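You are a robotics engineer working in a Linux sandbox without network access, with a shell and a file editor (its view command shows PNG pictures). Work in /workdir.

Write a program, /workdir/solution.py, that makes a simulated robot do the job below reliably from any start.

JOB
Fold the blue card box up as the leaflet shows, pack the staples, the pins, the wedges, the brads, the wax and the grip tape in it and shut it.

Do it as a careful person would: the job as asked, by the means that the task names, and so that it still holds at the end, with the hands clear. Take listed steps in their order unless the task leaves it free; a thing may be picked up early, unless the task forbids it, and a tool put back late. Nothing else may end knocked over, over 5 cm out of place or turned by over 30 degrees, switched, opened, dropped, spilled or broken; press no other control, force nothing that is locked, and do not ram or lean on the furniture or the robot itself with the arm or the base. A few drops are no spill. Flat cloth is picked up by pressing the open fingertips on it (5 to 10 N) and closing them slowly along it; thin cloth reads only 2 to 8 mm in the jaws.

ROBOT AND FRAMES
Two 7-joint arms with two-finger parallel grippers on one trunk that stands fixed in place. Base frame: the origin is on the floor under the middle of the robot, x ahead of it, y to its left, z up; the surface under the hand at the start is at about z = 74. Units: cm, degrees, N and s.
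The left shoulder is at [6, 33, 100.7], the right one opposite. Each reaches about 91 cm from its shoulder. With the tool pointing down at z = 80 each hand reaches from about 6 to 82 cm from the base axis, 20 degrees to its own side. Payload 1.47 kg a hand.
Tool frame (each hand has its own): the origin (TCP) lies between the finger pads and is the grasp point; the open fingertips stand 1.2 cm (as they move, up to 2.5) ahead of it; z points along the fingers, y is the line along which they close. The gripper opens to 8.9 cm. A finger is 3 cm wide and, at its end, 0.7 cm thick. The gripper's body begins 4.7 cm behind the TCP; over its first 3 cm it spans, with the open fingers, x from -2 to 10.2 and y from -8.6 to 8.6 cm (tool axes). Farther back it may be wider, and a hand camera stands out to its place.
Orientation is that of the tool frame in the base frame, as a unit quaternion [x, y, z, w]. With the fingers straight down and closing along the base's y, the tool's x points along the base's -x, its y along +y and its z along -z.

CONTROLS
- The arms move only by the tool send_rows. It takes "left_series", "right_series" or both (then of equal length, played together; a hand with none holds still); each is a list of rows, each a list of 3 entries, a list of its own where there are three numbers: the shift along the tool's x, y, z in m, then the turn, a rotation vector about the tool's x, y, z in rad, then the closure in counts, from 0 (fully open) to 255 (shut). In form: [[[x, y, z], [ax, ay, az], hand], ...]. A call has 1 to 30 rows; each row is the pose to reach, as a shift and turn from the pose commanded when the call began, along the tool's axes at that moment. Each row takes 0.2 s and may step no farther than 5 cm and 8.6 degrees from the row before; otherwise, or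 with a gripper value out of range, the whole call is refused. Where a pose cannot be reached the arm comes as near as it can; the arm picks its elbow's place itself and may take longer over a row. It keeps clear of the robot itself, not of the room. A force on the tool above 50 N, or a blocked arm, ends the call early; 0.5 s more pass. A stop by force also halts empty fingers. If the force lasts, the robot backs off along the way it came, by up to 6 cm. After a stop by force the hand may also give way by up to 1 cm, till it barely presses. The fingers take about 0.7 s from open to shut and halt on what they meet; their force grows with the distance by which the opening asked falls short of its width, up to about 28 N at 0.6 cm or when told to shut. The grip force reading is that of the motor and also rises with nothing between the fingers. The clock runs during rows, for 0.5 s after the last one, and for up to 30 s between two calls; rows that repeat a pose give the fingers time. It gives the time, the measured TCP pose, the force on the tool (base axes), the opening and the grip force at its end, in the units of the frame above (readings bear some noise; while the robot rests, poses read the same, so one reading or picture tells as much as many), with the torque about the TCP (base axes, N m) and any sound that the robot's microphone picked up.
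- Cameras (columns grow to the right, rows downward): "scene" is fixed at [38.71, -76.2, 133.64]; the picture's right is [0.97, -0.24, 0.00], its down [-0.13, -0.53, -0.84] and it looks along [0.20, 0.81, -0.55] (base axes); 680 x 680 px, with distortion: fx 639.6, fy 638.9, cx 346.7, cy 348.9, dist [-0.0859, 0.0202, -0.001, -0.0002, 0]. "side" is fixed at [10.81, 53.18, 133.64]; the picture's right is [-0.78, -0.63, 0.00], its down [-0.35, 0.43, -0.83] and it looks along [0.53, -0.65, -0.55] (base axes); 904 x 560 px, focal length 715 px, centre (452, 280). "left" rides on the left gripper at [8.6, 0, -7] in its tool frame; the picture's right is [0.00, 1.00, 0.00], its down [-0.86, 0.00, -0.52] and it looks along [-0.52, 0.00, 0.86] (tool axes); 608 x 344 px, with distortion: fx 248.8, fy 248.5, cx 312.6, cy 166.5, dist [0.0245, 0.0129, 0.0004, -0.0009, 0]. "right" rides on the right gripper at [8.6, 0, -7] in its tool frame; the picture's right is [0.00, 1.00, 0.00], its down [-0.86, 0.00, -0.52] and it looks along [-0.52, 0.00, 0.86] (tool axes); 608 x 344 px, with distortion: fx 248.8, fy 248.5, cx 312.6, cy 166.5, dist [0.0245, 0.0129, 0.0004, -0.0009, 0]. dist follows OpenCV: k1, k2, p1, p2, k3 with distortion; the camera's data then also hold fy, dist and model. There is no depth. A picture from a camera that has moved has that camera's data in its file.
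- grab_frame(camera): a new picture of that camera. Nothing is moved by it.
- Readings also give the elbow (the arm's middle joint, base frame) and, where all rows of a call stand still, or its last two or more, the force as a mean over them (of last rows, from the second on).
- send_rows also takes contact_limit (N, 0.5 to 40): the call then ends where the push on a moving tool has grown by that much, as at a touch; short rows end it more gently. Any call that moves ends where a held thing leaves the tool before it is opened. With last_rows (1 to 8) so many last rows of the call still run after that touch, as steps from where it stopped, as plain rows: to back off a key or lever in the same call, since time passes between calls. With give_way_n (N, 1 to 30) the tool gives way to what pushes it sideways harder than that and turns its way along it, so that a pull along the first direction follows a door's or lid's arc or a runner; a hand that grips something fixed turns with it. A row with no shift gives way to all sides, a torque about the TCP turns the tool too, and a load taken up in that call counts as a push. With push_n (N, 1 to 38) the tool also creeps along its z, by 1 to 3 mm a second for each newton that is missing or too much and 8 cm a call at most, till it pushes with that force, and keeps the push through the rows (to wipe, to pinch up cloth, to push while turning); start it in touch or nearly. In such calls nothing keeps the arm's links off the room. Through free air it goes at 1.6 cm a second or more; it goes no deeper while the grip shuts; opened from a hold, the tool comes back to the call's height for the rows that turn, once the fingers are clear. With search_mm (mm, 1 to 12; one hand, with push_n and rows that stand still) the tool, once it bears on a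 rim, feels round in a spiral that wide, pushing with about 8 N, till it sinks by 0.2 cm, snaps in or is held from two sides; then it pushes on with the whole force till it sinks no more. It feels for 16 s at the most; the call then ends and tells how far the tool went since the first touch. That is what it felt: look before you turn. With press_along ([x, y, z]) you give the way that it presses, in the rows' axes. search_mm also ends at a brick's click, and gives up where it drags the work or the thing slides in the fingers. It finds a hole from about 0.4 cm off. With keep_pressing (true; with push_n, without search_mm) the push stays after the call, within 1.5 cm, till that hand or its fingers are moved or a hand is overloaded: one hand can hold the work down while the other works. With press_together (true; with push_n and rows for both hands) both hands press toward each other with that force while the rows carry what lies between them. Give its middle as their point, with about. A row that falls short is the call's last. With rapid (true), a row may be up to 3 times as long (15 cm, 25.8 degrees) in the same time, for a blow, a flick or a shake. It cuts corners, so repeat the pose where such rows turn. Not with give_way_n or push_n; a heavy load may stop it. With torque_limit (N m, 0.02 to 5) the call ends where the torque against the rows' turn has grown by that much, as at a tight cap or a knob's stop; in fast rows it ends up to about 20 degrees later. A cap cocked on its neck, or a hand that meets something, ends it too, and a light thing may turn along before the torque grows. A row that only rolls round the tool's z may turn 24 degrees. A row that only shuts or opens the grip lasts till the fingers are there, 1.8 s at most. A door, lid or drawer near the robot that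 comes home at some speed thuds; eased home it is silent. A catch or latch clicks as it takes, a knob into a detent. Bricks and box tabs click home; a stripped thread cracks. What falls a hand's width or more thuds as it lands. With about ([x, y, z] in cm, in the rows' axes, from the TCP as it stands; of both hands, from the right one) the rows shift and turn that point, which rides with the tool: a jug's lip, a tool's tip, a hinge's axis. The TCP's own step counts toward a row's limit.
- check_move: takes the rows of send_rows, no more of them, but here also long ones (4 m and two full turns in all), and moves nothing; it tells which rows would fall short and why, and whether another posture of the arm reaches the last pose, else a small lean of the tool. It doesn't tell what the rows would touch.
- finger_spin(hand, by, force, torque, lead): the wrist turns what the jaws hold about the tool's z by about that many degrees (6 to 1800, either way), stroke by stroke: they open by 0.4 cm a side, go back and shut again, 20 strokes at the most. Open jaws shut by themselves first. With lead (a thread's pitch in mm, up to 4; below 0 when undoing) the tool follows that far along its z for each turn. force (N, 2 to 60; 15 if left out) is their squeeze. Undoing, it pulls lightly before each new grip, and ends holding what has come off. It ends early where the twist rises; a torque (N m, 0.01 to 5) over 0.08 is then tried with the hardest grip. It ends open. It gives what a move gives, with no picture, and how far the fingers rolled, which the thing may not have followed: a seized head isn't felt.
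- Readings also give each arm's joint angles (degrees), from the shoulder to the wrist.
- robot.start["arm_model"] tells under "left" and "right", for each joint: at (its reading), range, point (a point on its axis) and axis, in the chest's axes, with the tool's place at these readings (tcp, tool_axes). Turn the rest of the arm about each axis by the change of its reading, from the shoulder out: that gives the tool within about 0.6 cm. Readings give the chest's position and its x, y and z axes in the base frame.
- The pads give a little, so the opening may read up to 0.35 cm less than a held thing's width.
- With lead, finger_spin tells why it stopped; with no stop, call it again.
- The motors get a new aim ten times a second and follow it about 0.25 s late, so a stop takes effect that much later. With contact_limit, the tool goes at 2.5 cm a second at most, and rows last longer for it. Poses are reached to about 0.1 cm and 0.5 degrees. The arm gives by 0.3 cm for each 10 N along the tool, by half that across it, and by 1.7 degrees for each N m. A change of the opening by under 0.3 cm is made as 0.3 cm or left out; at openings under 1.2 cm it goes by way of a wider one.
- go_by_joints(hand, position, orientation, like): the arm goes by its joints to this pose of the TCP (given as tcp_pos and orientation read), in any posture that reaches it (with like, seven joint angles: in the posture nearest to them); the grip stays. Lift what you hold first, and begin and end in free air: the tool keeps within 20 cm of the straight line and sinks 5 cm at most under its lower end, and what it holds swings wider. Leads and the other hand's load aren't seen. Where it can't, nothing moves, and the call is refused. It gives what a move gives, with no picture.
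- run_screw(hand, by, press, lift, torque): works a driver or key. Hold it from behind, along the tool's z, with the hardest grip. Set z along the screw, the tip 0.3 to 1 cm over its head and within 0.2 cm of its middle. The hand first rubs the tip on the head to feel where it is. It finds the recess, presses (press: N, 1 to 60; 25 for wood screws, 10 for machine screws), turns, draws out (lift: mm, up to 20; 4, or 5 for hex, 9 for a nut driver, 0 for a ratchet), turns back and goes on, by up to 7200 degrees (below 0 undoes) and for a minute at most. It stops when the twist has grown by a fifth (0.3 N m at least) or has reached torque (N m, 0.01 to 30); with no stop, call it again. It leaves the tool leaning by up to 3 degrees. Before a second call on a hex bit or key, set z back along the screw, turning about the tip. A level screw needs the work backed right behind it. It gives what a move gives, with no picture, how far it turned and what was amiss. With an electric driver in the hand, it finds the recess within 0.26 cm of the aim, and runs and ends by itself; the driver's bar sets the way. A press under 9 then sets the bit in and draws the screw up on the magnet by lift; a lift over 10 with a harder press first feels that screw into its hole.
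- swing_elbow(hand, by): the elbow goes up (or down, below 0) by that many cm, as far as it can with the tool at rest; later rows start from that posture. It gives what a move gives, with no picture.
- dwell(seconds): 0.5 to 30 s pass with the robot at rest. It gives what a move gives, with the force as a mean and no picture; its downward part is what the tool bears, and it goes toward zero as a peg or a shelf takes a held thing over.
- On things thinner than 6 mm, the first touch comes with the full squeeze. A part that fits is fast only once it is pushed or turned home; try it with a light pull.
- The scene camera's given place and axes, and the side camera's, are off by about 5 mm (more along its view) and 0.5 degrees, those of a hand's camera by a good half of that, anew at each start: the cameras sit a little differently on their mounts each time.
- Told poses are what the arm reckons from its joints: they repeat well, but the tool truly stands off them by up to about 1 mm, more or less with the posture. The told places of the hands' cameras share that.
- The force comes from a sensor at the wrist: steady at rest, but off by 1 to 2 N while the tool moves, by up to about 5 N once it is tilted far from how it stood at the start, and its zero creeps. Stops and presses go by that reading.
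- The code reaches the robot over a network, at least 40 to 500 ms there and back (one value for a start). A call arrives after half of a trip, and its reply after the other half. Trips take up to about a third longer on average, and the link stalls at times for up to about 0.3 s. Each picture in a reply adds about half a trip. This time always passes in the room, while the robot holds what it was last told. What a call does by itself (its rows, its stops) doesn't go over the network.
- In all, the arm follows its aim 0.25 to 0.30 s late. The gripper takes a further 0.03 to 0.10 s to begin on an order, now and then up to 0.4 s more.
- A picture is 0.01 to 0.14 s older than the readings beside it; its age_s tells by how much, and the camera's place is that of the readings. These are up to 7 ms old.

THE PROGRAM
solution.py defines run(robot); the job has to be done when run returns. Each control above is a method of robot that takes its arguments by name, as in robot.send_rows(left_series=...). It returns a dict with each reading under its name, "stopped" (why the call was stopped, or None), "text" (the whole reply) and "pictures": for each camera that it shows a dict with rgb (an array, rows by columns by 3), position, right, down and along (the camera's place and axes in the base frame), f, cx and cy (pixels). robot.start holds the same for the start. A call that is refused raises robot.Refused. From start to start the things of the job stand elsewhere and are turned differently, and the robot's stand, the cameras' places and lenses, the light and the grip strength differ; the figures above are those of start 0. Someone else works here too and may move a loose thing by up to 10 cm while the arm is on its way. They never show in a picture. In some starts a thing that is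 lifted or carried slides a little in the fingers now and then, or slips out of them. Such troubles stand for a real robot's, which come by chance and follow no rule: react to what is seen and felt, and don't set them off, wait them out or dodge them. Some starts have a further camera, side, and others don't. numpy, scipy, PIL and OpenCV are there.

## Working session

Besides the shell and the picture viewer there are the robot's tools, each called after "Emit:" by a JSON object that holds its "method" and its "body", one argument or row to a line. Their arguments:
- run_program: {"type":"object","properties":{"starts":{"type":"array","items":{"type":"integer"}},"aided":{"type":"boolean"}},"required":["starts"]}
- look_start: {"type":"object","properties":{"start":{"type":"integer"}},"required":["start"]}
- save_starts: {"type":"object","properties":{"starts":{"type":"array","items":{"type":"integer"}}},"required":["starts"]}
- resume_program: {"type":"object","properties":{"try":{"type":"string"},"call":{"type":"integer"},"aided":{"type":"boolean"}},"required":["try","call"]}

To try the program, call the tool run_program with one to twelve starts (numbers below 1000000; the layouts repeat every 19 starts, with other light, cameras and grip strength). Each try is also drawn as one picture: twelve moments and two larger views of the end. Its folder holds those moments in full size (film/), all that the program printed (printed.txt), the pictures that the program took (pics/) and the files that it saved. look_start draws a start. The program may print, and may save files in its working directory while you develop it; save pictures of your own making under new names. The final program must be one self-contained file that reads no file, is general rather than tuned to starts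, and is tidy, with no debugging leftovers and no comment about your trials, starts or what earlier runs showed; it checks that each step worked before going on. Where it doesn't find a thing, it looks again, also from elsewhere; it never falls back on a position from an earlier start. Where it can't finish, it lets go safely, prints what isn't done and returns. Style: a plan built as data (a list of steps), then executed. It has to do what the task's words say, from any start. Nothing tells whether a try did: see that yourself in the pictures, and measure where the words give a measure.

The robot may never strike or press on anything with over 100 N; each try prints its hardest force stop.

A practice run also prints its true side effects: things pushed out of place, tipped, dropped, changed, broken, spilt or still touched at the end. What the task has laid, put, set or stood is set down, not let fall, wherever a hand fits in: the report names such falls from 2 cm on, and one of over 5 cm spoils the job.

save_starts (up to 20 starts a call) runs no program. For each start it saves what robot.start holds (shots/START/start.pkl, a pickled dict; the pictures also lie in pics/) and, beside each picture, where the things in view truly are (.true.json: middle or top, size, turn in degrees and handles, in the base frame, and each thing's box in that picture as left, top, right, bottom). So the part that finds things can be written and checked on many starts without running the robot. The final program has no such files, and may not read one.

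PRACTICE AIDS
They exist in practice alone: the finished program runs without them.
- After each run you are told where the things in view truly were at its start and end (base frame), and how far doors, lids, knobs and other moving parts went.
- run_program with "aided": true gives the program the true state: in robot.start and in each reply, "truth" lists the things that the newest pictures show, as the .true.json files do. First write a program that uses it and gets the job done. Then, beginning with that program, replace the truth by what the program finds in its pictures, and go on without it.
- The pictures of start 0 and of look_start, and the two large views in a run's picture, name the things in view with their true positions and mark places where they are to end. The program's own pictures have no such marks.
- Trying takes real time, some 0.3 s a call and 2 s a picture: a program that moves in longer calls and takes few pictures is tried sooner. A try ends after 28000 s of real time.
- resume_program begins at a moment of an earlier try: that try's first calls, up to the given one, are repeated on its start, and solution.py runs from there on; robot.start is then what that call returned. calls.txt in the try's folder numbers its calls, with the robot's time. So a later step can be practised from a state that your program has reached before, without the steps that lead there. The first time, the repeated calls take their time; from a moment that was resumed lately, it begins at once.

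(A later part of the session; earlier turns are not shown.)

Emit:
{"method": "run_program", "body": {
  "starts": [74,75,83,84,85,86,87,88,89,90,91,92],
  "aided": true
}}

```text
start 74: the program ran to its end; ended at 1061 s after 531 calls; force stops 0; side effects: none; picture: runs/077_start74/film.png
truly, at the start (base frame, cm): blue card box middle [43.6, 0.2, 74.1], turned -88.0 degrees; staples middle [39.2, 21.8, 74.9], turned -104.0 degrees; blue card box inside top [43.8, 0.2, 74.3], turned -88.0 degrees; pins middle [71.4, -16.6, 74.9], turned -67.0 degrees; wedges middle [31.6, 24.2, 74.9], turned -45.0 degrees; brads middle [56.2, -18.8, 74.9], turned 31.0 degrees; wax middle [47.7, -22.3, 74.9], turned -1.0 degrees; grip tape middle [46.8, 25.9, 74.9], turned -151.0 degrees; blue card box right side middle [44.0, -10.9, 74.1], turned to 0.0 degrees (shut 90.0, open 0.0); blue card box right front ear middle [34.5, -11.2, 74.1], turned to -0.0 degrees (shut 90.0, open 0.0); blue card box right back ear middle [53.2, -10.6, 74.1], turned to 0.0 degrees (shut 90.0, open 0.0); blue card box front wall middle [34.3, -0.1, 74.1], turned to -0.0 degrees (shut 90.0, open 0.0); leather grip middle [42.5, -33.0, 74.9], turned -90.0 degrees; blue card box back wall middle [52.9, 0.5, 74.1], turned to -0.0 degrees (shut 90.0, open 0.0); blue card box wall top middle [31.6, -0.2, 74.1], turned to -0.0 degrees (shut 90.0, open 0.0); stop collar middle [50.5, -33.0, 74.6], turned -90.0 degrees
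truly, at the end (base frame, cm): blue card box middle [43.3, -11.6, 74.1], turned -87.0 degrees; staples middle [39.2, 21.8, 74.9], turned -104.0 degrees; blue card box inside top [43.5, -11.6, 74.3], turned -87.0 degrees; pins middle [72.6, -17.9, 74.9], turned -56.0 degrees; wedges middle [31.6, 24.2, 74.9], turned -45.0 degrees; brads middle [56.6, -19.6, 74.9], turned 17.0 degrees; wax middle [47.7, -22.4, 74.9], turned -1.0 degrees; grip tape middle [46.8, 25.9, 74.9], turned -151.0 degrees; blue card box right lid wing middle [57.9, -19.0, 83.3], turned to 88.7 degrees (shut 90.0, open 0.0); blue card box lid flap middle [63.0, -10.5, 88.0], turned to 52.8 degrees (shut 90.0, open 0.0); blue card box lid middle [58.4, -10.7, 81.7], turned to -0.5 degrees (shut 90.0, open 0.0); blue card box right back ear middle [50.4, -17.5, 76.9], turned to 86.4 degrees (shut 90.0, open 0.0); blue card box left lid wing middle [57.0, -2.8, 83.3], turned to 95.4 degrees (shut 90.0, open 0.0); blue card box right side middle [43.8, -20.5, 76.5], turned to 83.0 degrees (shut 90.0, open 0.0); blue card box inner wall middle [35.6, -12.0, 79.4], turned to 70.4 degrees (shut 90.0, open 0.0); blue card box back wall middle [52.0, -11.1, 75.8], turned to 42.9 degrees (shut 90.0, open 0.0)
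truly, parts that move: blue card box right side turns from 90 (shut) to 0 (open) degrees: 0 at the start, 0 to 138.7 on the way, 83 at the end; blue card box right front ear turns from 90 (shut) to 0 (open) degrees: -0 at the start, -8.6 to 154.8 on the way, 86.1 at the end; blue card box right back ear turns from 90 (shut) to 0 (open) degrees: 0 at the start, -8.6 to 158.8 on the way, 86.4 at the end; blue card box front wall turns from 90 (shut) to 0 (open) degrees: -0 at the start, -0.2 to 92.1 on the way, 51.3 at the end; blue card box back wall turns from 90 (shut) to 0 (open) degrees: -0 at the start, -0 to 83.8 on the way, 42.9 at the end; blue card box wall top turns from 90 (shut) to 0 (open) degrees: -0 at the start, -0 to 83.9 on the way, 38.7 at the end; blue card box left side turns from 90 (shut) to 0 (open) degrees: 0 at the start, 0 to 138.3 on the way, 82.7 at the end; blue card box left front ear turns from 90 (shut) to 0 (open) degrees: -0 at the start, -7.8 to 154.1 on the way, 87.1 at the end
   at call 86, step from 50, v3: check:693
Trouble in "fold the right side up": the right side is at 75 degrees
   at call 93, step from 50, v4: fold_side:871>approach:711
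Trouble in "fold the right side up": something is in the way
   at call 345, step from 323, v16: check:693
Trouble in "fold the tuck in": the tuck is at 44 degrees
   at call 402, step from 323, v19: check:693
Trouble in "fold the tuck in": the tuck is at 43 degrees
   at call 441, step from 323, v21: check:693
Trouble in "fold the tuck in": the tuck is at 43 degrees
   pins moved in calls 476..477 by [ 1.2 -1.3  0. ]
   brads moved in calls 476..477 by [ 0.4 -0.8  0. ]
 ?[492 t=1016 v23] tuck in: q=0.09 err(-4.4,11.4,0) at(45,0,2) fw=90/61 wt=90/25 iw=90/97 bw=82 lid=8 lbe=88 lw=96 rw=95
   at call 492, step from 323, v23: look2:1589>look:1527>look:687
Trouble in "fold the tuck in": the box cannot be made out
 ?[509 t=1033 v24] tuck in: q=0.53 err(1.3,12.1,-1) at(45,0,2) iw=90/70 bw=82/43 lid=8/-0 tuck=0/53 lbe=88 lw=96/95 rs=90/83 rw=95/89
   glance v25 q=0.04 d= [-0.3   0.99 -0.39]
   at call 514, step from 323, v25: fold_tuck:1111>hold_lid:1062>raise_lid:1031>approach:712>glance:1532>glance:703
Trouble in "fold the tuck in": the box has been moved
 ?[531 t=1060 v26] tuck in: q=0.40 err(1.3,12.1,-1) at(45,0,2) iw=90/70 bw=82/43 lid=8/-0 tuck=0/53 lbe=88 lw=96/95 rs=90/83 rw=95/89
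Not done: fold the tuck in; turn the box back; press the tabs home again; pack the staples; pack the pins; pack the wedges; pack the brads; pack the wax; pack the grip tape; shut the lid; press the tabs home a last time
end: bw=43 lid=-0 tuck=53 wt=39
calls 531 sim 1060 real 1323

start 75: the program ran to its end; ended at 1172 s after 577 calls; force stops 0; side effects: none; picture: runs/077_start75/film.png
truly, at the start (base frame, cm): blue card box middle [35.9, 5.8, 74.1], turned -81.0 degrees; staples middle [65.2, 27.6, 74.9], turned -96.0 degrees; blue card box inside top [36.1, 5.9, 74.3], turned -81.0 degrees; pins middle [24.7, -12.1, 74.9], turned 166.0 degrees; wedges middle [45.4, 32.0, 74.9], turned 91.0 degrees; brads middle [38.1, -12.4, 74.9], turned 160.0 degrees; wax middle [51.5, -9.4, 74.9], turned -179.0 degrees; grip tape middle [25.8, 34.4, 74.9], turned 151.0 degrees; blue card box right back ear middle [46.8, -3.5, 74.1], turned to 0.0 degrees (shut 90.0, open 0.0); blue card box right side middle [37.7, -5.1, 74.1], turned to 0.0 degrees (shut 90.0, open 0.0); blue card box right lid wing middle [55.7, -1.0, 74.1], turned to 0.0 degrees (shut 90.0, open 0.0); blue card box back wall middle [45.1, 7.4, 74.1], turned to -0.0 degrees (shut 90.0, open 0.0); blue card box lid middle [53.8, 8.8, 74.1], turned to -0.0 degrees (shut 90.0, open 0.0); blue card box right front ear middle [28.3, -6.6, 74.1], turned to -0.0 degrees (shut 90.0, open 0.0); blue card box front wall middle [26.7, 4.3, 74.1], turned to -0.0 degrees (shut 90.0, open 0.0); stop collar middle [45.5, -28.0, 74.6], turned -90.0 degrees
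truly, at the end (base frame, cm): blue card box middle [37.6, 6.6, 74.1], turned -82.0 degrees; staples middle [40.5, 12.4, 75.2], turned 8.0 degrees; blue card box inside top [37.8, 6.6, 74.3], turned -82.0 degrees; pins middle [41.3, 1.8, 75.2], turned -172.0 degrees; wedges middle [35.4, 11.7, 75.2], turned -172.0 degrees; brads middle [36.0, 0.9, 75.2], turned -172.0 degrees; wax middle [41.2, 7.1, 75.2], turned 166.0 degrees; grip tape middle [35.4, 6.3, 75.2], turned 77.0 degrees; blue card box left lid wing middle [36.8, 14.7, 77.1], turned to 90.0 degrees (shut 90.0, open 0.0); blue card box right lid wing middle [39.2, -1.5, 77.1], turned to 90.1 degrees (shut 90.0, open 0.0); blue card box left side middle [36.4, 15.2, 76.6], turned to 89.2 degrees (shut 90.0, open 0.0); blue card box right side middle [38.9, -2.0, 76.6], turned to 89.3 degrees (shut 90.0, open 0.0); blue card box left back ear middle [43.3, 13.5, 76.6], turned to 89.4 degrees (shut 90.0, open 0.0); blue card box right back ear middle [45.0, 1.6, 76.6], turned to 89.4 degrees (shut 90.0, open 0.0); blue card box lid middle [38.3, 6.7, 78.9], turned to 92.5 degrees (shut 90.0, open 0.0); blue card box left front ear middle [30.3, 11.3, 76.6], turned to 89.6 degrees (shut 90.0, open 0.0)
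truly, parts that move: blue card box right back ear turns from 90 (shut) to 0 (open) degrees: 0 at the start, -9.3 to 159.6 on the way, 89.4 at the end; blue card box right side turns from 90 (shut) to 0 (open) degrees: 0 at the start, 0 to 139 on the way, 89.3 at the end; blue card box right lid wing turns from 90 (shut) to 0 (open) degrees: 0 at the start, 0 to 163.6 on the way, 90.1 at the end; blue card box back wall turns from 90 (shut) to 0 (open) degrees: -0 at the start, -0.1 to 90.5 on the way, 89.9 at the end; blue card box lid turns from 90 (shut) to 0 (open) degrees: -0 at the start, -0.3 to 92.5 on the way, 92.5 at the end; blue card box right front ear turns from 90 (shut) to 0 (open) degrees: -0 at the start, -9.3 to 153.8 on the way, 89.6 at the end; blue card box front wall turns from 90 (shut) to 0 (open) degrees: -0 at the start, -0.1 to 91.4 on the way, 89.5 at the end; blue card box left back ear turns from 90 (shut) to 0 (open) degrees: 0 at the start, -6.8 to 159.5 on the way, 89.4 at the end
   at call 411, step from 400, v18: pack:1321>pick_up:1268>move:1546>move:199>play:1584>play:228>check_load:241
Trouble in "pack the wedges": it has slipped out of the fingers
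The box is folded, packed and shut.
end: bw=90 lid=92 tuck=86 wt=87
calls 577 sim 1170 real 1390

start 83: the program ran to its end; ended at 1187 s after 553 calls; force stops 0; side effects: none; picture: runs/077_start83/film.png
truly, at the start (base frame, cm): blue card box middle [40.9, -9.5, 74.1], turned -94.0 degrees; staples middle [35.0, 12.5, 74.9], turned 109.0 degrees; blue card box inside top [41.1, -9.5, 74.3], turned -94.0 degrees; pins middle [30.9, -24.8, 74.9], turned 15.0 degrees; wedges middle [60.0, 12.5, 74.9], turned 8.0 degrees; brads middle [52.1, -29.8, 74.9], turned 0.0 degrees; wax middle [39.0, -32.3, 74.9], turned 71.0 degrees; grip tape middle [49.4, 10.5, 74.9], turned 59.0 degrees; blue card box left side middle [41.7, 1.6, 74.1], turned to 0.0 degrees (shut 90.0, open 0.0); blue card box left back ear middle [51.0, 0.9, 74.1], turned to 0.0 degrees (shut 90.0, open 0.0); leather grip middle [42.5, -43.0, 74.9], turned -90.0 degrees; blue card box left front ear middle [32.3, 2.2, 74.1], turned to -0.0 degrees (shut 90.0, open 0.0); stop collar middle [50.5, -43.0, 74.6], turned -90.0 degrees; blue card box left lid wing middle [60.0, -0.8, 74.1], turned to 0.0 degrees (shut 90.0, open 0.0); blue card box back wall middle [50.2, -10.2, 74.1], turned to -0.0 degrees (shut 90.0, open 0.0); brass ferrule middle [43.5, -49.5, 74.4], turned -90.0 degrees
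truly, at the end (base frame, cm): blue card box middle [42.1, -9.5, 74.1], turned -96.0 degrees; staples middle [45.6, -4.5, 75.2], turned 174.0 degrees; blue card box inside top [42.3, -9.5, 74.3], turned -96.0 degrees; pins middle [44.7, -15.0, 75.2], turned -6.0 degrees; wedges middle [40.5, -3.8, 75.2], turned 173.0 degrees; brads middle [39.3, -14.3, 75.2], turned -6.0 degrees; wax middle [45.7, -9.8, 75.2], turned 71.0 degrees; grip tape middle [39.6, -9.0, 75.2], turned 74.0 degrees; blue card box right lid wing middle [41.6, -17.7, 77.0], turned to 89.1 degrees (shut 90.0, open 0.0); blue card box right side middle [41.2, -18.1, 76.6], turned to 89.4 degrees (shut 90.0, open 0.0); blue card box left lid wing middle [43.3, -1.4, 77.0], turned to 90.0 degrees (shut 90.0, open 0.0); blue card box left side middle [43.0, -0.9, 76.6], turned to 89.4 degrees (shut 90.0, open 0.0); blue card box right back ear middle [48.0, -16.1, 76.6], turned to 89.5 degrees (shut 90.0, open 0.0); blue card box left back ear middle [49.3, -4.2, 76.6], turned to 89.5 degrees (shut 90.0, open 0.0); blue card box lid middle [42.7, -9.5, 78.8], turned to 92.8 degrees (shut 90.0, open 0.0); blue card box right front ear middle [34.9, -14.5, 76.6], turned to 89.6 degrees (shut 90.0, open 0.0)
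truly, parts that move: blue card box left side turns from 90 (shut) to 0 (open) degrees: 0 at the start, 0 to 139.2 on the way, 89.4 at the end; blue card box left back ear turns from 90 (shut) to 0 (open) degrees: 0 at the start, -9.8 to 159.9 on the way, 89.5 at the end; blue card box left front ear turns from 90 (shut) to 0 (open) degrees: -0 at the start, -9.8 to 153.9 on the way, 90.1 at the end; blue card box left lid wing turns from 90 (shut) to 0 (open) degrees: 0 at the start, 0 to 160.1 on the way, 90 at the end; blue card box back wall turns from 90 (shut) to 0 (open) degrees: -0 at the start, -0.4 to 90.5 on the way, 90 at the end; blue card box right back ear turns from 90 (shut) to 0 (open) degrees: 0 at the start, -7.7 to 157.5 on the way, 89.5 at the end; blue card box right side turns from 90 (shut) to 0 (open) degrees: 0 at the start, 0 to 138.3 on the way, 89.4 at the end; blue card box right lid wing turns from 90 (shut) to 0 (open) degrees: 0 at the start, 0 to 160.9 on the way, 89.1 at the end
The box is folded, packed and shut.
end: bw=90 lid=93 tuck=86 wt=85
calls 553 sim 1185 real 1385

start 84: the program ran to its end; ended at 1291 s after 583 calls; force stops 0; side effects: none; picture: runs/077_start84/film.png
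truly, at the start (base frame, cm): blue card box middle [40.8, 3.9, 74.1], turned -104.0 degrees; staples middle [53.5, 20.9, 74.9], turned 169.0 degrees; blue card box inside top [41.0, 3.9, 74.3], turned -104.0 degrees; pins middle [62.3, -15.8, 74.9], turned -177.0 degrees; wedges middle [30.2, 25.8, 74.9], turned 131.0 degrees; brads middle [45.3, -24.7, 74.9], turned 80.0 degrees; wax middle [50.8, -17.2, 74.9], turned -171.0 degrees; grip tape middle [41.8, 20.8, 74.9], turned -170.0 degrees; blue card box left front ear middle [34.2, 16.9, 74.1], turned to -0.0 degrees (shut 90.0, open 0.0); blue card box left side middle [43.4, 14.7, 74.1], turned to 0.0 degrees (shut 90.0, open 0.0); blue card box right back ear middle [47.2, -9.0, 74.1], turned to 0.0 degrees (shut 90.0, open 0.0); leather grip middle [42.5, -33.0, 74.9], turned -90.0 degrees; blue card box right side middle [38.2, -6.8, 74.1], turned to 0.0 degrees (shut 90.0, open 0.0); blue card box left back ear middle [52.4, 12.5, 74.1], turned to 0.0 degrees (shut 90.0, open 0.0); stop collar middle [50.5, -33.0, 74.6], turned -90.0 degrees; blue card box right lid wing middle [56.3, -10.1, 74.1], turned to 0.0 degrees (shut 90.0, open 0.0)
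truly, at the end (base frame, cm): blue card box middle [42.7, 4.6, 74.1], turned -105.0 degrees; staples middle [47.2, 9.0, 75.2], turned 165.0 degrees; blue card box inside top [42.8, 4.5, 74.3], turned -105.0 degrees; wedges middle [41.6, 10.5, 75.2], turned 164.0 degrees; wax middle [45.9, 3.8, 75.2], turned 158.0 degrees; grip tape middle [40.2, 5.4, 75.2], turned -125.0 degrees; blue card box left lid wing middle [45.2, 12.5, 77.0], turned to 88.0 degrees (shut 90.0, open 0.0); blue card box right lid wing middle [41.0, -3.4, 77.0], turned to 90.7 degrees (shut 90.0, open 0.0); blue card box left side middle [44.9, 13.0, 76.6], turned to 89.4 degrees (shut 90.0, open 0.0); blue card box right side middle [40.5, -3.8, 76.6], turned to 89.4 degrees (shut 90.0, open 0.0); blue card box right back ear middle [47.5, -2.9, 76.6], turned to 89.6 degrees (shut 90.0, open 0.0); blue card box left back ear middle [50.6, 8.7, 76.6], turned to 89.4 degrees (shut 90.0, open 0.0); blue card box lid middle [43.4, 4.4, 78.8], turned to 93.7 degrees (shut 90.0, open 0.0); blue card box left front ear middle [37.8, 11.8, 76.6], turned to 89.6 degrees (shut 90.0, open 0.0); blue card box right front ear middle [34.8, 0.7, 76.6], turned to 89.6 degrees (shut 90.0, open 0.0); blue card box wall top middle [36.3, 6.3, 79.0], turned to 84.8 degrees (shut 90.0, open 0.0)
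truly, parts that move: blue card box left front ear turns from 90 (shut) to 0 (open) degrees: -0 at the start, -8.8 to 154.8 on the way, 89.6 at the end; blue card box left side turns from 90 (shut) to 0 (open) degrees: 0 at the start, 0 to 138.7 on the way, 89.4 at the end; blue card box right back ear turns from 90 (shut) to 0 (open) degrees: 0 at the start, -7.2 to 159.6 on the way, 89.6 at the end; blue card box right side turns from 90 (shut) to 0 (open) degrees: 0 at the start, 0 to 138 on the way, 89.4 at the end; blue card box left back ear turns from 90 (shut) to 0 (open) degrees: 0 at the start, -8.7 to 160.6 on the way, 89.4 at the end; blue card box right lid wing turns from 90 (shut) to 0 (open) degrees: 0 at the start, 0 to 162.4 on the way, 90.7 at the end; blue card box back wall turns from 90 (shut) to 0 (open) degrees: -0 at the start, -0.1 to 90.5 on the way, 87.8 at the end; blue card box front wall turns from 90 (shut) to 0 (open) degrees: -0 at the start, -0.2 to 91.9 on the way, 89.5 at the end
   at call 428, step from 416, v18: pack:1322>set_down:1596>set_down:1285>move:1546>move:199>play:1584>play:228>check_load:241
Trouble in "pack the wedges": it has slipped out of the fingers
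The box is folded, packed and shut.
end: bw=88 lid=94 tuck=84 wt=85
calls 583 sim 1290 real 1410

start 85: the program ran to its end; ended at 1088 s after 583 calls; force stops 1, the hardest at 54 N; side effects: none; picture: runs/077_start85/film.png
truly, at the start (base frame, cm): blue card box middle [41.1, 3.9, 74.1], turned -79.0 degrees; staples middle [41.7, 21.9, 74.9], turned -103.0 degrees; blue card box inside top [41.2, 4.0, 74.3], turned -79.0 degrees; pins middle [71.6, -20.4, 74.9], turned 24.0 degrees; wedges middle [57.3, 27.5, 74.9], turned 39.0 degrees; brads middle [45.1, -17.1, 74.9], turned -38.0 degrees; wax middle [33.9, -16.2, 74.9], turned 166.0 degrees; grip tape middle [32.0, 23.1, 74.9], turned -18.0 degrees; blue card box right back ear middle [52.3, -5.1, 74.1], turned to 0.0 degrees (shut 90.0, open 0.0); blue card box right side middle [43.2, -6.9, 74.1], turned to 0.0 degrees (shut 90.0, open 0.0); stop collar middle [50.5, -33.0, 74.6], turned -90.0 degrees; cap nut middle [59.0, -32.5, 75.0], turned -90.0 degrees; leather grip middle [42.5, -33.0, 74.9], turned -90.0 degrees; blue card box right lid wing middle [61.1, -2.3, 74.1], turned to 0.0 degrees (shut 90.0, open 0.0); blue card box right front ear middle [33.9, -8.7, 74.1], turned to -0.0 degrees (shut 90.0, open 0.0); rubber buffer middle [58.5, -39.5, 74.5], turned -90.0 degrees
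truly, at the end (base frame, cm): blue card box middle [42.4, 5.1, 74.1], turned -78.0 degrees; staples middle [44.3, 11.0, 75.2], turned -168.0 degrees; blue card box inside top [42.5, 5.2, 74.3], turned -78.0 degrees; pins middle [46.9, 0.6, 75.2], turned -167.0 degrees; wedges middle [38.9, 9.7, 75.2], turned 12.0 degrees; brads middle [41.5, -0.6, 75.2], turned 13.0 degrees; grip tape middle [40.2, 4.5, 75.2], turned 12.0 degrees; blue card box left lid wing middle [41.0, 13.2, 77.0], turned to 90.0 degrees (shut 90.0, open 0.0); blue card box right lid wing middle [44.5, -2.8, 77.0], turned to 90.7 degrees (shut 90.0, open 0.0); blue card box left side middle [40.5, 13.6, 76.6], turned to 89.4 degrees (shut 90.0, open 0.0); blue card box right side middle [44.2, -3.4, 76.6], turned to 89.3 degrees (shut 90.0, open 0.0); blue card box right back ear middle [50.1, 0.7, 76.6], turned to 89.4 degrees (shut 90.0, open 0.0); blue card box left back ear middle [47.5, 12.4, 76.6], turned to 89.4 degrees (shut 90.0, open 0.0); blue card box lid middle [43.1, 5.3, 78.8], turned to 93.3 degrees (shut 90.0, open 0.0); blue card box left front ear middle [34.7, 9.3, 76.6], turned to 89.6 degrees (shut 90.0, open 0.0); blue card box right front ear middle [37.2, -1.9, 76.6], turned to 89.6 degrees (shut 90.0, open 0.0)
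truly, parts that move: blue card box right back ear turns from 90 (shut) to 0 (open) degrees: 0 at the start, -4.4 to 159.9 on the way, 89.4 at the end; blue card box right side turns from 90 (shut) to 0 (open) degrees: 0 at the start, 0 to 136.7 on the way, 89.3 at the end; blue card box right lid wing turns from 90 (shut) to 0 (open) degrees: 0 at the start, 0 to 165.2 on the way, 90.7 at the end; blue card box right front ear turns from 90 (shut) to 0 (open) degrees: -0 at the start, -4.5 to 152.4 on the way, 89.6 at the end; blue card box left back ear turns from 90 (shut) to 0 (open) degrees: 0 at the start, -10.4 to 157.2 on the way, 89.4 at the end; blue card box left side turns from 90 (shut) to 0 (open) degrees: 0 at the start, 0 to 139.5 on the way, 89.4 at the end; blue card box left front ear turns from 90 (shut) to 0 (open) degrees: -0 at the start, -10.4 to 152.6 on the way, 89.6 at the end; blue card box left lid wing turns from 90 (shut) to 0 (open) degrees: 0 at the start, 0 to 162.2 on the way, 90 at the end
   staples moved in calls 20..21 by [6.2 3.9 0. ]
   at call 181, step from 167, v6: fold_inner_wall:972>move:1546>move:199>play:1584>play:234
Trouble in "fold the inner wall in": stopped in row 3 (left hand): the force on the tool passed its limit at 54 N (the readings are from after the stop); the commanded pose is now the measured one
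The box is folded, packed and shut.
end: bw=90 lid=93 tuck=85 wt=86
calls 583 sim 1088 real 1337

start 86: the program ran to its end; ended at 1271 s after 576 calls; force stops 0; side effects: none; picture: runs/077_start86/film.png
truly, at the start (base frame, cm): blue card box middle [48.3, 9.0, 74.1], turned -68.0 degrees; staples middle [30.4, 21.2, 74.9], turned -40.0 degrees; blue card box inside top [48.5, 9.0, 74.3], turned -68.0 degrees; pins middle [35.9, -21.2, 74.9], turned -138.0 degrees; wedges middle [40.1, 30.5, 74.9], turned 95.0 degrees; brads middle [53.3, -20.1, 74.9], turned 127.0 degrees; wax middle [62.5, -5.1, 74.9], turned 82.0 degrees; grip tape middle [32.8, 30.3, 74.9], turned -119.0 degrees; blue card box left side middle [44.2, 19.2, 74.1], turned to -0.0 degrees (shut 90.0, open 0.0); blue card box left back ear middle [52.8, 22.7, 74.2], turned to 0.0 degrees (shut 90.0, open 0.0); blue card box left front ear middle [35.4, 15.7, 74.1], turned to -0.0 degrees (shut 90.0, open 0.0); blue card box left lid wing middle [61.7, 25.1, 74.1], turned to 0.0 degrees (shut 90.0, open 0.0); blue card box back wall middle [57.0, 12.4, 74.1], turned to -0.0 degrees (shut 90.0, open 0.0); blue card box front wall middle [39.7, 5.5, 74.1], turned to -0.0 degrees (shut 90.0, open 0.0); blue card box wall top middle [37.1, 4.5, 74.1], turned to 0.0 degrees (shut 90.0, open 0.0); blue card box right front ear middle [43.6, -4.8, 74.1], turned to -0.0 degrees (shut 90.0, open 0.0)
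truly, at the end (base frame, cm): blue card box middle [49.2, 9.5, 74.1], turned -70.0 degrees; staples middle [50.3, 15.6, 75.2], turned 20.0 degrees; blue card box inside top [49.3, 9.5, 74.3], turned -70.0 degrees; pins middle [54.1, 5.8, 75.2], turned -160.0 degrees; wedges middle [44.8, 13.8, 75.2], turned -161.0 degrees; brads middle [49.1, 3.8, 75.2], turned -160.0 degrees; wax middle [52.5, 10.8, 75.2], turned 36.0 degrees; grip tape middle [46.9, 8.8, 75.2], turned -89.0 degrees; blue card box left lid wing middle [46.7, 17.3, 77.0], turned to 91.3 degrees (shut 90.0, open 0.0); blue card box right lid wing middle [52.4, 2.0, 77.0], turned to 91.5 degrees (shut 90.0, open 0.0); blue card box left side middle [46.1, 17.6, 76.6], turned to 89.3 degrees (shut 90.0, open 0.0); blue card box right side middle [52.2, 1.3, 76.6], turned to 89.3 degrees (shut 90.0, open 0.0); blue card box right back ear middle [57.4, 6.2, 76.6], turned to 89.4 degrees (shut 90.0, open 0.0); blue card box left back ear middle [53.3, 17.4, 76.6], turned to 89.4 degrees (shut 90.0, open 0.0); blue card box lid middle [49.8, 9.7, 78.8], turned to 92.8 degrees (shut 90.0, open 0.0); blue card box left front ear middle [41.0, 12.6, 76.6], turned to 89.6 degrees (shut 90.0, open 0.0)
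truly, parts that move: blue card box left side turns from 90 (shut) to 0 (open) degrees: -0 at the start, -0 to 138.2 on the way, 89.3 at the end; blue card box left back ear turns from 90 (shut) to 0 (open) degrees: 0 at the start, -7.6 to 159.7 on the way, 89.4 at the end; blue card box left front ear turns from 90 (shut) to 0 (open) degrees: -0 at the start, -7.6 to 154.3 on the way, 89.6 at the end; blue card box left lid wing turns from 90 (shut) to 0 (open) degrees: 0 at the start, 0 to 161.6 on the way, 91.3 at the end; blue card box back wall turns from 90 (shut) to 0 (open) degrees: -0 at the start, -0.6 to 90.5 on the way, 89.4 at the end; blue card box front wall turns from 90 (shut) to 0 (open) degrees: -0 at the start, -0.2 to 92.1 on the way, 89.5 at the end; blue card box wall top turns from 90 (shut) to 0 (open) degrees: 0 at the start, 0 to 85.5 on the way, 85.5 at the end; blue card box right front ear turns from 90 (shut) to 0 (open) degrees: -0 at the start, -8.4 to 153.6 on the way, 89.6 at the end
The box is folded, packed and shut.
end: bw=89 lid=93 tuck=86 wt=86
calls 576 sim 1270 real 1432

start 87: the program ran to its end; ended at 1117 s after 580 calls; force stops 0; side effects: none; picture: runs/077_start87/film.png
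truly, at the start (base frame, cm): blue card box middle [42.3, 1.9, 74.1], turned -58.0 degrees; staples middle [41.0, 20.7, 74.9], turned -61.0 degrees; blue card box inside top [42.5, 2.0, 74.3], turned -58.0 degrees; pins middle [35.8, -26.4, 74.9], turned 158.0 degrees; wedges middle [58.1, 27.9, 74.9], turned 24.0 degrees; brads middle [37.0, -17.5, 74.9], turned 70.0 degrees; wax middle [57.2, -18.7, 74.9], turned -22.0 degrees; grip tape middle [40.1, 29.5, 74.9], turned -24.0 degrees; blue card box right front ear middle [40.3, -12.5, 74.1], turned to -0.0 degrees (shut 90.0, open 0.0); blue card box right side middle [48.3, -7.4, 74.1], turned to 0.0 degrees (shut 90.0, open 0.0); blue card box front wall middle [34.5, -3.1, 74.1], turned to -0.0 degrees (shut 90.0, open 0.0); blue card box wall top middle [32.2, -4.6, 74.1], turned to -0.0 degrees (shut 90.0, open 0.0); leather grip middle [42.5, -33.0, 74.9], turned -90.0 degrees; blue card box inner wall middle [29.9, -6.0, 74.1], turned to 0.0 degrees (shut 90.0, open 0.0); stop collar middle [50.5, -33.0, 74.6], turned -90.0 degrees; blue card box right back ear middle [56.1, -2.4, 74.1], turned to 0.0 degrees (shut 90.0, open 0.0)
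truly, at the end (base frame, cm): blue card box middle [44.1, 1.9, 74.1], turned -57.0 degrees; staples middle [43.7, 8.3, 75.2], turned 33.0 degrees; blue card box inside top [44.2, 2.0, 74.3], turned -57.0 degrees; pins middle [49.7, -0.7, 75.2], turned -147.0 degrees; wedges middle [39.1, 5.3, 75.2], turned 32.0 degrees; brads middle [45.2, -3.5, 75.2], turned 33.0 degrees; wax middle [47.0, 4.0, 75.2], turned -7.0 degrees; grip tape middle [42.1, 0.8, 75.2], turned 95.0 degrees; blue card box right lid wing middle [48.9, -4.7, 77.1], turned to 90.1 degrees (shut 90.0, open 0.0); blue card box left lid wing middle [39.9, 9.0, 77.1], turned to 90.0 degrees (shut 90.0, open 0.0); blue card box right side middle [48.8, -5.3, 76.6], turned to 89.3 degrees (shut 90.0, open 0.0); blue card box left side middle [39.4, 9.2, 76.6], turned to 89.3 degrees (shut 90.0, open 0.0); blue card box right back ear middle [52.9, 0.5, 76.6], turned to 89.4 degrees (shut 90.0, open 0.0); blue card box left back ear middle [46.4, 10.5, 76.6], turned to 89.4 degrees (shut 90.0, open 0.0); blue card box lid middle [44.6, 2.3, 78.9], turned to 92.9 degrees (shut 90.0, open 0.0); blue card box right front ear middle [41.7, -6.5, 76.6], turned to 89.6 degrees (shut 90.0, open 0.0)
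truly, parts that move: blue card box right front ear turns from 90 (shut) to 0 (open) degrees: -0 at the start, -8.8 to 153.6 on the way, 89.6 at the end; blue card box right side turns from 90 (shut) to 0 (open) degrees: 0 at the start, 0 to 138.7 on the way, 89.3 at the end; blue card box front wall turns from 90 (shut) to 0 (open) degrees: -0 at the start, -0.2 to 92.5 on the way, 89.5 at the end; blue card box wall top turns from 90 (shut) to 0 (open) degrees: -0 at the start, -0 to 85.4 on the way, 85.4 at the end; blue card box inner wall turns from 90 (shut) to 0 (open) degrees: 0 at the start, 0 to 123.6 on the way, 95.1 at the end; blue card box right back ear turns from 90 (shut) to 0 (open) degrees: 0 at the start, -8.7 to 158.1 on the way, 89.4 at the end; blue card box left back ear turns from 90 (shut) to 0 (open) degrees: 0 at the start, -9.1 to 159.7 on the way, 89.4 at the end; blue card box left side turns from 90 (shut) to 0 (open) degrees: 0 at the start, 0 to 138.9 on the way, 89.3 at the end
   brads moved in calls 114..115 by [-6.4 -1.1  0. ]
The box is folded, packed and shut.
end: bw=90 lid=93 tuck=86 wt=85
calls 580 sim 1116 real 1302

start 88: the program ran to its end; ended at 1144 s after 567 calls; force stops 0; side effects: none; picture: runs/077_start88/film.png
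truly, at the start (base frame, cm): blue card box middle [48.8, -10.3, 74.1], turned -91.0 degrees; staples middle [51.3, 7.2, 74.9], turned 128.0 degrees; blue card box inside top [49.0, -10.3, 74.3], turned -91.0 degrees; pins middle [53.4, -31.6, 74.9], turned 20.0 degrees; wedges middle [70.9, 6.1, 74.9], turned 139.0 degrees; brads middle [54.2, -40.1, 74.9], turned -160.0 degrees; wax middle [44.9, -36.7, 74.9], turned 51.0 degrees; grip tape middle [39.5, 11.5, 74.9], turned -82.0 degrees; blue card box left side middle [48.9, 0.7, 74.1], turned to 0.0 degrees (shut 90.0, open 0.0); blue card box left front ear middle [39.4, 0.8, 74.1], turned to -0.0 degrees (shut 90.0, open 0.0); blue card box right front ear middle [39.2, -21.3, 74.1], turned to -0.0 degrees (shut 90.0, open 0.0); blue card box left back ear middle [58.2, 0.6, 74.1], turned to 0.0 degrees (shut 90.0, open 0.0); blue card box right side middle [48.7, -21.4, 74.1], turned to 0.0 degrees (shut 90.0, open 0.0); blue card box front wall middle [39.5, -10.2, 74.1], turned to -0.0 degrees (shut 90.0, open 0.0); blue card box wall top middle [36.7, -10.2, 74.1], turned to -0.0 degrees (shut 90.0, open 0.0); blue card box right back ear middle [58.0, -21.4, 74.1], turned to 0.0 degrees (shut 90.0, open 0.0)
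truly, at the end (base frame, cm): blue card box middle [50.1, -10.2, 74.1], turned -93.0 degrees; staples middle [53.6, -4.8, 75.2], turned 176.0 degrees; blue card box inside top [50.3, -10.2, 74.3], turned -93.0 degrees; pins middle [53.2, -15.4, 75.2], turned -3.0 degrees; wedges middle [48.5, -4.5, 75.2], turned -4.0 degrees; brads middle [47.4, -15.2, 75.2], turned 177.0 degrees; wax middle [53.7, -10.0, 75.2], turned 52.0 degrees; grip tape middle [47.8, -9.9, 75.2], turned -51.0 degrees; blue card box right lid wing middle [50.1, -18.4, 77.0], turned to 90.2 degrees (shut 90.0, open 0.0); blue card box left lid wing middle [51.0, -2.0, 77.1], turned to 91.8 degrees (shut 90.0, open 0.0); blue card box right side middle [49.6, -18.8, 76.6], turned to 89.3 degrees (shut 90.0, open 0.0); blue card box left side middle [50.5, -1.5, 76.6], turned to 89.3 degrees (shut 90.0, open 0.0); blue card box right back ear middle [56.4, -16.5, 76.6], turned to 89.4 degrees (shut 90.0, open 0.0); blue card box left back ear middle [57.0, -4.5, 76.6], turned to 89.4 degrees (shut 90.0, open 0.0); blue card box lid middle [50.8, -10.2, 78.9], turned to 93.3 degrees (shut 90.0, open 0.0); blue card box right front ear middle [43.2, -15.6, 76.6], turned to 89.6 degrees (shut 90.0, open 0.0)
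truly, parts that move: blue card box left side turns from 90 (shut) to 0 (open) degrees: 0 at the start, 0 to 139.3 on the way, 89.3 at the end; blue card box left front ear turns from 90 (shut) to 0 (open) degrees: -0 at the start, -9.8 to 153.6 on the way, 90.1 at the end; blue card box right front ear turns from 90 (shut) to 0 (open) degrees: -0 at the start, -8 to 153.6 on the way, 89.6 at the end; blue card box left back ear turns from 90 (shut) to 0 (open) degrees: 0 at the start, -9.8 to 161.2 on the way, 89.4 at the end; blue card box right side turns from 90 (shut) to 0 (open) degrees: 0 at the start, 0 to 138.4 on the way, 89.3 at the end; blue card box front wall turns from 90 (shut) to 0 (open) degrees: -0 at the start, -0.2 to 92.2 on the way, 89.5 at the end; blue card box wall top turns from 90 (shut) to 0 (open) degrees: -0 at the start, -0 to 85.2 on the way, 85.2 at the end; blue card box right back ear turns from 90 (shut) to 0 (open) degrees: 0 at the start, -8 to 157.8 on the way, 89.4 at the end
The box is folded, packed and shut.
end: bw=89 lid=93 tuck=85 wt=85
calls 567 sim 1143 real 1367

start 89: the program ran to its end; ended at 1118 s after 570 calls; force stops 0; side effects: none; picture: runs/077_start89/film.png
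truly, at the start (base frame, cm): blue card box middle [53.6, -9.6, 74.1], turned -88.0 degrees; staples middle [38.2, 10.7, 74.9], turned 171.0 degrees; blue card box inside top [53.7, -9.6, 74.3], turned -88.0 degrees; pins middle [61.1, -41.8, 74.9], turned -145.0 degrees; wedges middle [36.1, 2.4, 74.9], turned 4.0 degrees; brads middle [61.6, -33.7, 74.9], turned -132.0 degrees; wax middle [52.8, -38.2, 74.9], turned -142.0 degrees; grip tape middle [53.7, 11.7, 74.9], turned 94.0 degrees; blue card box left front ear middle [43.6, 1.1, 74.1], turned to -0.0 degrees (shut 90.0, open 0.0); leather grip middle [47.5, -48.0, 74.9], turned -90.0 degrees; blue card box right front ear middle [44.5, -21.0, 74.1], turned to -0.0 degrees (shut 90.0, open 0.0); blue card box left side middle [53.1, 1.5, 74.1], turned to -0.0 degrees (shut 90.0, open 0.0); blue card box right side middle [54.0, -20.7, 74.1], turned to -0.0 degrees (shut 90.0, open 0.0); stop collar middle [55.5, -48.0, 74.6], turned -90.0 degrees; brass ferrule middle [48.5, -54.5, 74.4], turned -90.0 degrees; blue card box left back ear middle [62.4, 1.8, 74.1], turned to 0.0 degrees (shut 90.0, open 0.0)
truly, at the end (base frame, cm): blue card box middle [54.8, -9.5, 74.1], turned -89.0 degrees; staples middle [58.0, -3.9, 75.2], turned -179.0 degrees; blue card box inside top [54.9, -9.5, 74.3], turned -89.0 degrees; pins middle [58.1, -14.8, 75.2], turned 1.0 degrees; wedges middle [52.6, -4.2, 75.2], turned 0.0 degrees; brads middle [53.1, -14.9, 75.2], turned -179.0 degrees; wax middle [58.5, -9.4, 75.2], turned -142.0 degrees; grip tape middle [52.6, -9.5, 75.2], turned 124.0 degrees; blue card box right lid wing middle [55.3, -17.7, 77.1], turned to 88.3 degrees (shut 90.0, open 0.0); blue card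 box left lid wing middle [55.1, -1.2, 77.1], turned to 88.0 degrees (shut 90.0, open 0.0); blue card box right side middle [54.9, -18.2, 76.6], turned to 89.2 degrees (shut 90.0, open 0.0); blue card box left side middle [54.6, -0.8, 76.6], turned to 89.2 degrees (shut 90.0, open 0.0); blue card box right back ear middle [61.5, -15.4, 76.6], turned to 89.4 degrees (shut 90.0, open 0.0); blue card box left back ear middle [61.3, -3.4, 76.6], turned to 89.4 degrees (shut 90.0, open 0.0); blue card box lid middle [55.5, -9.5, 78.9], turned to 92.9 degrees (shut 90.0, open 0.0); blue card box right front ear middle [48.3, -15.3, 76.6], turned to 89.6 degrees (shut 90.0, open 0.0)
truly, parts that move: blue card box left front ear turns from 90 (shut) to 0 (open) degrees: -0 at the start, -10.8 to 153 on the way, 90.1 at the end; blue card box right front ear turns from 90 (shut) to 0 (open) degrees: -0 at the start, -8.5 to 152.7 on the way, 89.6 at the end; blue card box left side turns from 90 (shut) to 0 (open) degrees: -0 at the start, -0 to 139.6 on the way, 89.2 at the end; blue card box right side turns from 90 (shut) to 0 (open) degrees: -0 at the start, -0 to 138.6 on the way, 89.2 at the end; blue card box left back ear turns from 90 (shut) to 0 (open) degrees: 0 at the start, -10.8 to 158 on the way, 89.4 at the end; blue card box right back ear turns from 90 (shut) to 0 (open) degrees: 0 at the start, -8.5 to 158.1 on the way, 89.4 at the end; blue card box front wall turns from 90 (shut) to 0 (open) degrees: -0 at the start, -0.2 to 91.8 on the way, 89.5 at the end; blue card box wall top turns from 90 (shut) to 0 (open) degrees: -0 at the start, -0 to 85.5 on the way, 85.5 at the end
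   brads moved in calls 442..443 by [-3.  7.  0.]
The box is folded, packed and shut.
end: bw=90 lid=93 tuck=85 wt=86
calls 570 sim 1117 real 1360

start 90: the program ran to its end; ended at 1167 s after 594 calls; force stops 0; side effects: none; picture: runs/077_start90/film.png
truly, at the start (base frame, cm): blue card box middle [50.2, -0.8, 74.1], turned -64.0 degrees; staples middle [54.9, 21.2, 74.9], turned 173.0 degrees; blue card box inside top [50.4, -0.7, 74.3], turned -64.0 degrees; pins middle [52.3, -23.0, 74.9], turned -127.0 degrees; wedges middle [44.4, 15.8, 74.9], turned -30.0 degrees; brads middle [39.8, -18.0, 74.9], turned 57.0 degrees; wax middle [43.6, -34.3, 74.9], turned 119.0 degrees; grip tape middle [45.1, 23.2, 74.9], turned -147.0 degrees; blue card box right front ear middle [46.4, -14.8, 74.1], turned to -0.0 degrees (shut 90.0, open 0.0); blue card box left side middle [45.4, 9.2, 74.1], turned to 0.0 degrees (shut 90.0, open 0.0); blue card box inner wall middle [36.9, -7.2, 74.1], turned to -0.0 degrees (shut 90.0, open 0.0); blue card box wall top middle [39.3, -6.0, 74.1], turned to -0.0 degrees (shut 90.0, open 0.0); blue card box left back ear middle [53.8, 13.2, 74.1], turned to 0.0 degrees (shut 90.0, open 0.0); blue card box front wall middle [41.8, -4.8, 74.1], turned to -0.0 degrees (shut 90.0, open 0.0); blue card box left front ear middle [36.9, 5.1, 74.1], turned to -0.0 degrees (shut 90.0, open 0.0); blue card box right side middle [55.0, -10.8, 74.1], turned to 0.0 degrees (shut 90.0, open 0.0)
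truly, at the end (base frame, cm): blue card box middle [50.9, -0.5, 74.1], turned -65.0 degrees; staples middle [51.7, 5.8, 75.2], turned -155.0 degrees; blue card box inside top [51.1, -0.5, 74.3], turned -65.0 degrees; pins middle [56.2, -4.0, 75.2], turned -155.0 degrees; wedges middle [46.6, 3.3, 75.2], turned 24.0 degrees; brads middle [51.3, -6.2, 75.2], turned 25.0 degrees; wax middle [54.2, 1.0, 75.2], turned 149.0 degrees; grip tape middle [48.8, -1.5, 75.2], turned -57.0 degrees; blue card box right lid wing middle [54.7, -7.8, 77.1], turned to 90.7 degrees (shut 90.0, open 0.0); blue card box left lid wing middle [47.8, 7.1, 77.1], turned to 90.0 degrees (shut 90.0, open 0.0); blue card box right side middle [54.6, -8.4, 76.6], turned to 89.2 degrees (shut 90.0, open 0.0); blue card box left side middle [47.3, 7.3, 76.6], turned to 89.2 degrees (shut 90.0, open 0.0); blue card box right back ear middle [59.4, -3.2, 76.6], turned to 89.4 degrees (shut 90.0, open 0.0); blue card box left back ear middle [54.4, 7.7, 76.6], turned to 89.4 degrees (shut 90.0, open 0.0); blue card box lid middle [51.5, -0.3, 78.9], turned to 92.4 degrees (shut 90.0, open 0.0); blue card box right front ear middle [47.4, -8.5, 76.6], turned to 89.6 degrees (shut 90.0, open 0.0)
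truly, parts that move: blue card box right front ear turns from 90 (shut) to 0 (open) degrees: -0 at the start, -9.7 to 152.9 on the way, 89.6 at the end; blue card box left side turns from 90 (shut) to 0 (open) degrees: 0 at the start, 0 to 138.9 on the way, 89.2 at the end; blue card box inner wall turns from 90 (shut) to 0 (open) degrees: -0 at the start, -0 to 121.3 on the way, 95.8 at the end; blue card box wall top turns from 90 (shut) to 0 (open) degrees: -0 at the start, -0 to 84.9 on the way, 84.7 at the end; blue card box left back ear turns from 90 (shut) to 0 (open) degrees: 0 at the start, -9 to 157.5 on the way, 89.4 at the end; blue card box front wall turns from 90 (shut) to 0 (open) degrees: -0 at the start, -0.2 to 92.4 on the way, 89.5 at the end; blue card box left front ear turns from 90 (shut) to 0 (open) degrees: -0 at the start, -9 to 152.5 on the way, 90 at the end; blue card box right side turns from 90 (shut) to 0 (open) degrees: 0 at the start, 0 to 139.2 on the way, 89.2 at the end
The box is folded, packed and shut.
end: bw=90 lid=92 tuck=86 wt=85
calls 594 sim 1166 real 1327

start 91: the program ran to its end; ended at 1252 s after 578 calls; force stops 0; side effects: none; picture: runs/077_start91/film.png
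truly, at the start (base frame, cm): blue card box middle [40.5, -7.7, 74.1], turned -67.0 degrees; staples middle [43.8, 12.5, 74.9], turned 149.0 degrees; blue card box inside top [40.6, -7.6, 74.3], turned -67.0 degrees; wedges middle [54.2, 16.8, 74.9], turned -71.0 degrees; brads middle [59.8, -25.0, 74.9], turned 114.0 degrees; wax middle [41.3, -29.6, 74.9], turned -53.0 degrees; grip tape middle [32.5, 16.5, 74.9], turned -76.0 degrees; cap nut middle [54.0, -42.5, 75.0], turned -90.0 degrees; stop collar middle [45.5, -43.0, 74.6], turned -90.0 degrees; rubber buffer middle [53.5, -49.5, 74.5], turned -90.0 degrees; leather grip middle [37.5, -43.0, 74.9], turned -90.0 degrees; blue card box left back ear middle [44.7, 6.1, 74.1], turned to 0.0 degrees (shut 90.0, open 0.0); brass ferrule middle [38.5, -49.5, 74.4], turned -90.0 degrees; blue card box left lid wing middle [53.6, 8.7, 74.1], turned to 0.0 degrees (shut 90.0, open 0.0); blue card box right side middle [44.7, -17.9, 74.1], turned to 0.0 degrees (shut 90.0, open 0.0); blue card box left side middle [36.2, 2.5, 74.1], turned to 0.0 degrees (shut 90.0, open 0.0)
truly, at the end (base frame, cm): blue card box middle [41.9, -7.9, 74.1], turned -67.0 degrees; staples middle [42.7, -1.6, 75.2], turned -157.0 degrees; blue card box inside top [42.0, -7.8, 74.3], turned -67.0 degrees; wedges middle [37.9, -4.1, 75.2], turned -157.0 degrees; brads middle [42.1, -13.4, 75.2], turned -156.0 degrees; grip tape middle [39.8, -8.9, 75.2], turned -16.0 degrees; blue card box right lid wing middle [45.5, -15.2, 77.1], turned to 89.8 degrees (shut 90.0, open 0.0); blue card box left lid wing middle [39.1, -0.2, 77.1], turned to 90.1 degrees (shut 90.0, open 0.0); blue card box right side middle [45.3, -15.8, 76.6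], turned to 89.3 degrees (shut 90.0, open 0.0); blue card box left side middle [38.5, 0.1, 76.6], turned to 89.4 degrees (shut 90.0, open 0.0); blue card box right back ear middle [50.3, -10.8, 76.6], turned to 89.4 degrees (shut 90.0, open 0.0); blue card box left back ear middle [45.6, 0.2, 76.6], turned to 89.4 degrees (shut 90.0, open 0.0); blue card box lid middle [42.5, -7.6, 78.9], turned to 93.3 degrees (shut 90.0, open 0.0); blue card box left front ear middle [33.5, -5.2, 76.6], turned to 89.6 degrees (shut 90.0, open 0.0); blue card box back wall middle [48.3, -5.1, 76.6], turned to 87.4 degrees (shut 90.0, open 0.0); blue card box wall top middle [35.8, -10.5, 79.0], turned to 85.0 degrees (shut 90.0, open 0.0)
truly, parts that move: blue card box left back ear turns from 90 (shut) to 0 (open) degrees: 0 at the start, -9.3 to 159.5 on the way, 89.4 at the end; blue card box left lid wing turns from 90 (shut) to 0 (open) degrees: 0 at the start, 0 to 160.7 on the way, 90.1 at the end; blue card box right side turns from 90 (shut) to 0 (open) degrees: 0 at the start, 0 to 138 on the way, 89.3 at the end; blue card box left side turns from 90 (shut) to 0 (open) degrees: 0 at the start, 0 to 139 on the way, 89.4 at the end; blue card box right front ear turns from 90 (shut) to 0 (open) degrees: -0 at the start, -7.2 to 153.9 on the way, 89.6 at the end; blue card box right back ear turns from 90 (shut) to 0 (open) degrees: 0 at the start, -7.2 to 159.2 on the way, 89.4 at the end; blue card box front wall turns from 90 (shut) to 0 (open) degrees: -0 at the start, -0.2 to 92.3 on the way, 89.5 at the end; blue card box wall top turns from 90 (shut) to 0 (open) degrees: -0 at the start, -0 to 85 on the way, 85 at the end
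   at call 340, step from 318, v14: check:693
Trouble in "fold the tuck in": the right wing is at 51 degrees
The box is folded, packed and shut.
end: bw=87 lid=93 tuck=85 wt=85
calls 578 sim 1251 real 1393

start 92: the program ran to its end; ended at 1118 s after 596 calls; force stops 0; side effects: none; picture: runs/077_start92/film.png
truly, at the start (base frame, cm): blue card box middle [47.9, -5.6, 74.1], turned -104.0 degrees; staples middle [39.2, 12.6, 74.9], turned -55.0 degrees; blue card box inside top [48.1, -5.7, 74.3], turned -104.0 degrees; pins middle [36.5, -35.6, 74.9], turned -124.0 degrees; wedges middle [63.3, 16.3, 74.9], turned 113.0 degrees; brads middle [43.9, -25.5, 74.9], turned -46.0 degrees; wax middle [30.3, 5.6, 74.9], turned -165.0 degrees; grip tape middle [32.0, 18.4, 74.9], turned -22.0 degrees; blue card box right back ear middle [54.3, -18.6, 74.1], turned to 0.0 degrees (shut 90.0, open 0.0); blue card box right side middle [45.3, -16.4, 74.1], turned to 0.0 degrees (shut 90.0, open 0.0); blue card box right lid wing middle [63.5, -19.7, 74.1], turned to 0.0 degrees (shut 90.0, open 0.0); stop collar middle [50.5, -43.0, 74.6], turned -90.0 degrees; leather grip middle [42.5, -43.0, 74.9], turned -90.0 degrees; cap nut middle [59.0, -42.5, 75.0], turned -90.0 degrees; blue card box right front ear middle [36.1, -14.1, 74.1], turned to -0.0 degrees (shut 90.0, open 0.0); blue card box back wall middle [57.0, -7.8, 74.1], turned to -0.0 degrees (shut 90.0, open 0.0)
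truly, at the end (base frame, cm): blue card box middle [49.4, -6.4, 74.1], turned -103.0 degrees; staples middle [54.0, -2.0, 75.2], turned -14.0 degrees; blue card box inside top [49.5, -6.5, 74.3], turned -103.0 degrees; pins middle [51.0, -12.4, 75.2], turned 167.0 degrees; wedges middle [48.7, -0.8, 75.2], turned 166.0 degrees; brads middle [45.9, -11.1, 75.2], turned -13.0 degrees; wax middle [52.7, -7.3, 75.2], turned -136.0 degrees; grip tape middle [47.3, -5.9, 75.2], turned 37.0 degrees; blue card box left lid wing middle [51.6, 1.4, 77.1], turned to 91.5 degrees (shut 90.0, open 0.0); blue card box right lid wing middle [47.9, -14.5, 77.1], turned to 91.5 degrees (shut 90.0, open 0.0); blue card box left side middle [51.4, 2.0, 76.6], turned to 89.2 degrees (shut 90.0, open 0.0); blue card box right side middle [47.4, -14.9, 76.6], turned to 89.2 degrees (shut 90.0, open 0.0); blue card box left back ear middle [57.2, -2.1, 76.6], turned to 89.4 degrees (shut 90.0, open 0.0); blue card box right back ear middle [54.4, -13.8, 76.6], turned to 89.4 degrees (shut 90.0, open 0.0); blue card box lid middle [50.0, -6.6, 78.9], turned to 92.5 degrees (shut 90.0, open 0.0); blue card box right front ear middle [41.6, -10.5, 76.6], turned to 89.6 degrees (shut 90.0, open 0.0)
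truly, parts that move: blue card box right back ear turns from 90 (shut) to 0 (open) degrees: 0 at the start, -7.6 to 158.9 on the way, 89.4 at the end; blue card box right side turns from 90 (shut) to 0 (open) degrees: 0 at the start, 0 to 138.2 on the way, 89.2 at the end; blue card box right lid wing turns from 90 (shut) to 0 (open) degrees: 0 at the start, 0 to 161.9 on the way, 91.5 at the end; blue card box right front ear turns from 90 (shut) to 0 (open) degrees: -0 at the start, -7.6 to 153.7 on the way, 89.6 at the end; blue card box back wall turns from 90 (shut) to 0 (open) degrees: -0 at the start, -0.3 to 90.5 on the way, 90 at the end; blue card box left front ear turns from 90 (shut) to 0 (open) degrees: -0 at the start, -8.8 to 152.2 on the way, 90.1 at the end; blue card box left side turns from 90 (shut) to 0 (open) degrees: 0 at the start, 0 to 138.7 on the way, 89.2 at the end; blue card box front wall turns from 90 (shut) to 0 (open) degrees: -0 at the start, -0.2 to 91.8 on the way, 89.5 at the end
   at call 384, step from 372, v16: pack:1322>set_down:1596>set_down:1285>move:1546>move:199>play:1584>play:228>check_load:241
Trouble in "pack the staples": it has slipped out of the fingers
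The box is folded, packed and shut.
end: bw=90 lid=92 tuck=86 wt=86
calls 596 sim 1118 real 1329
```

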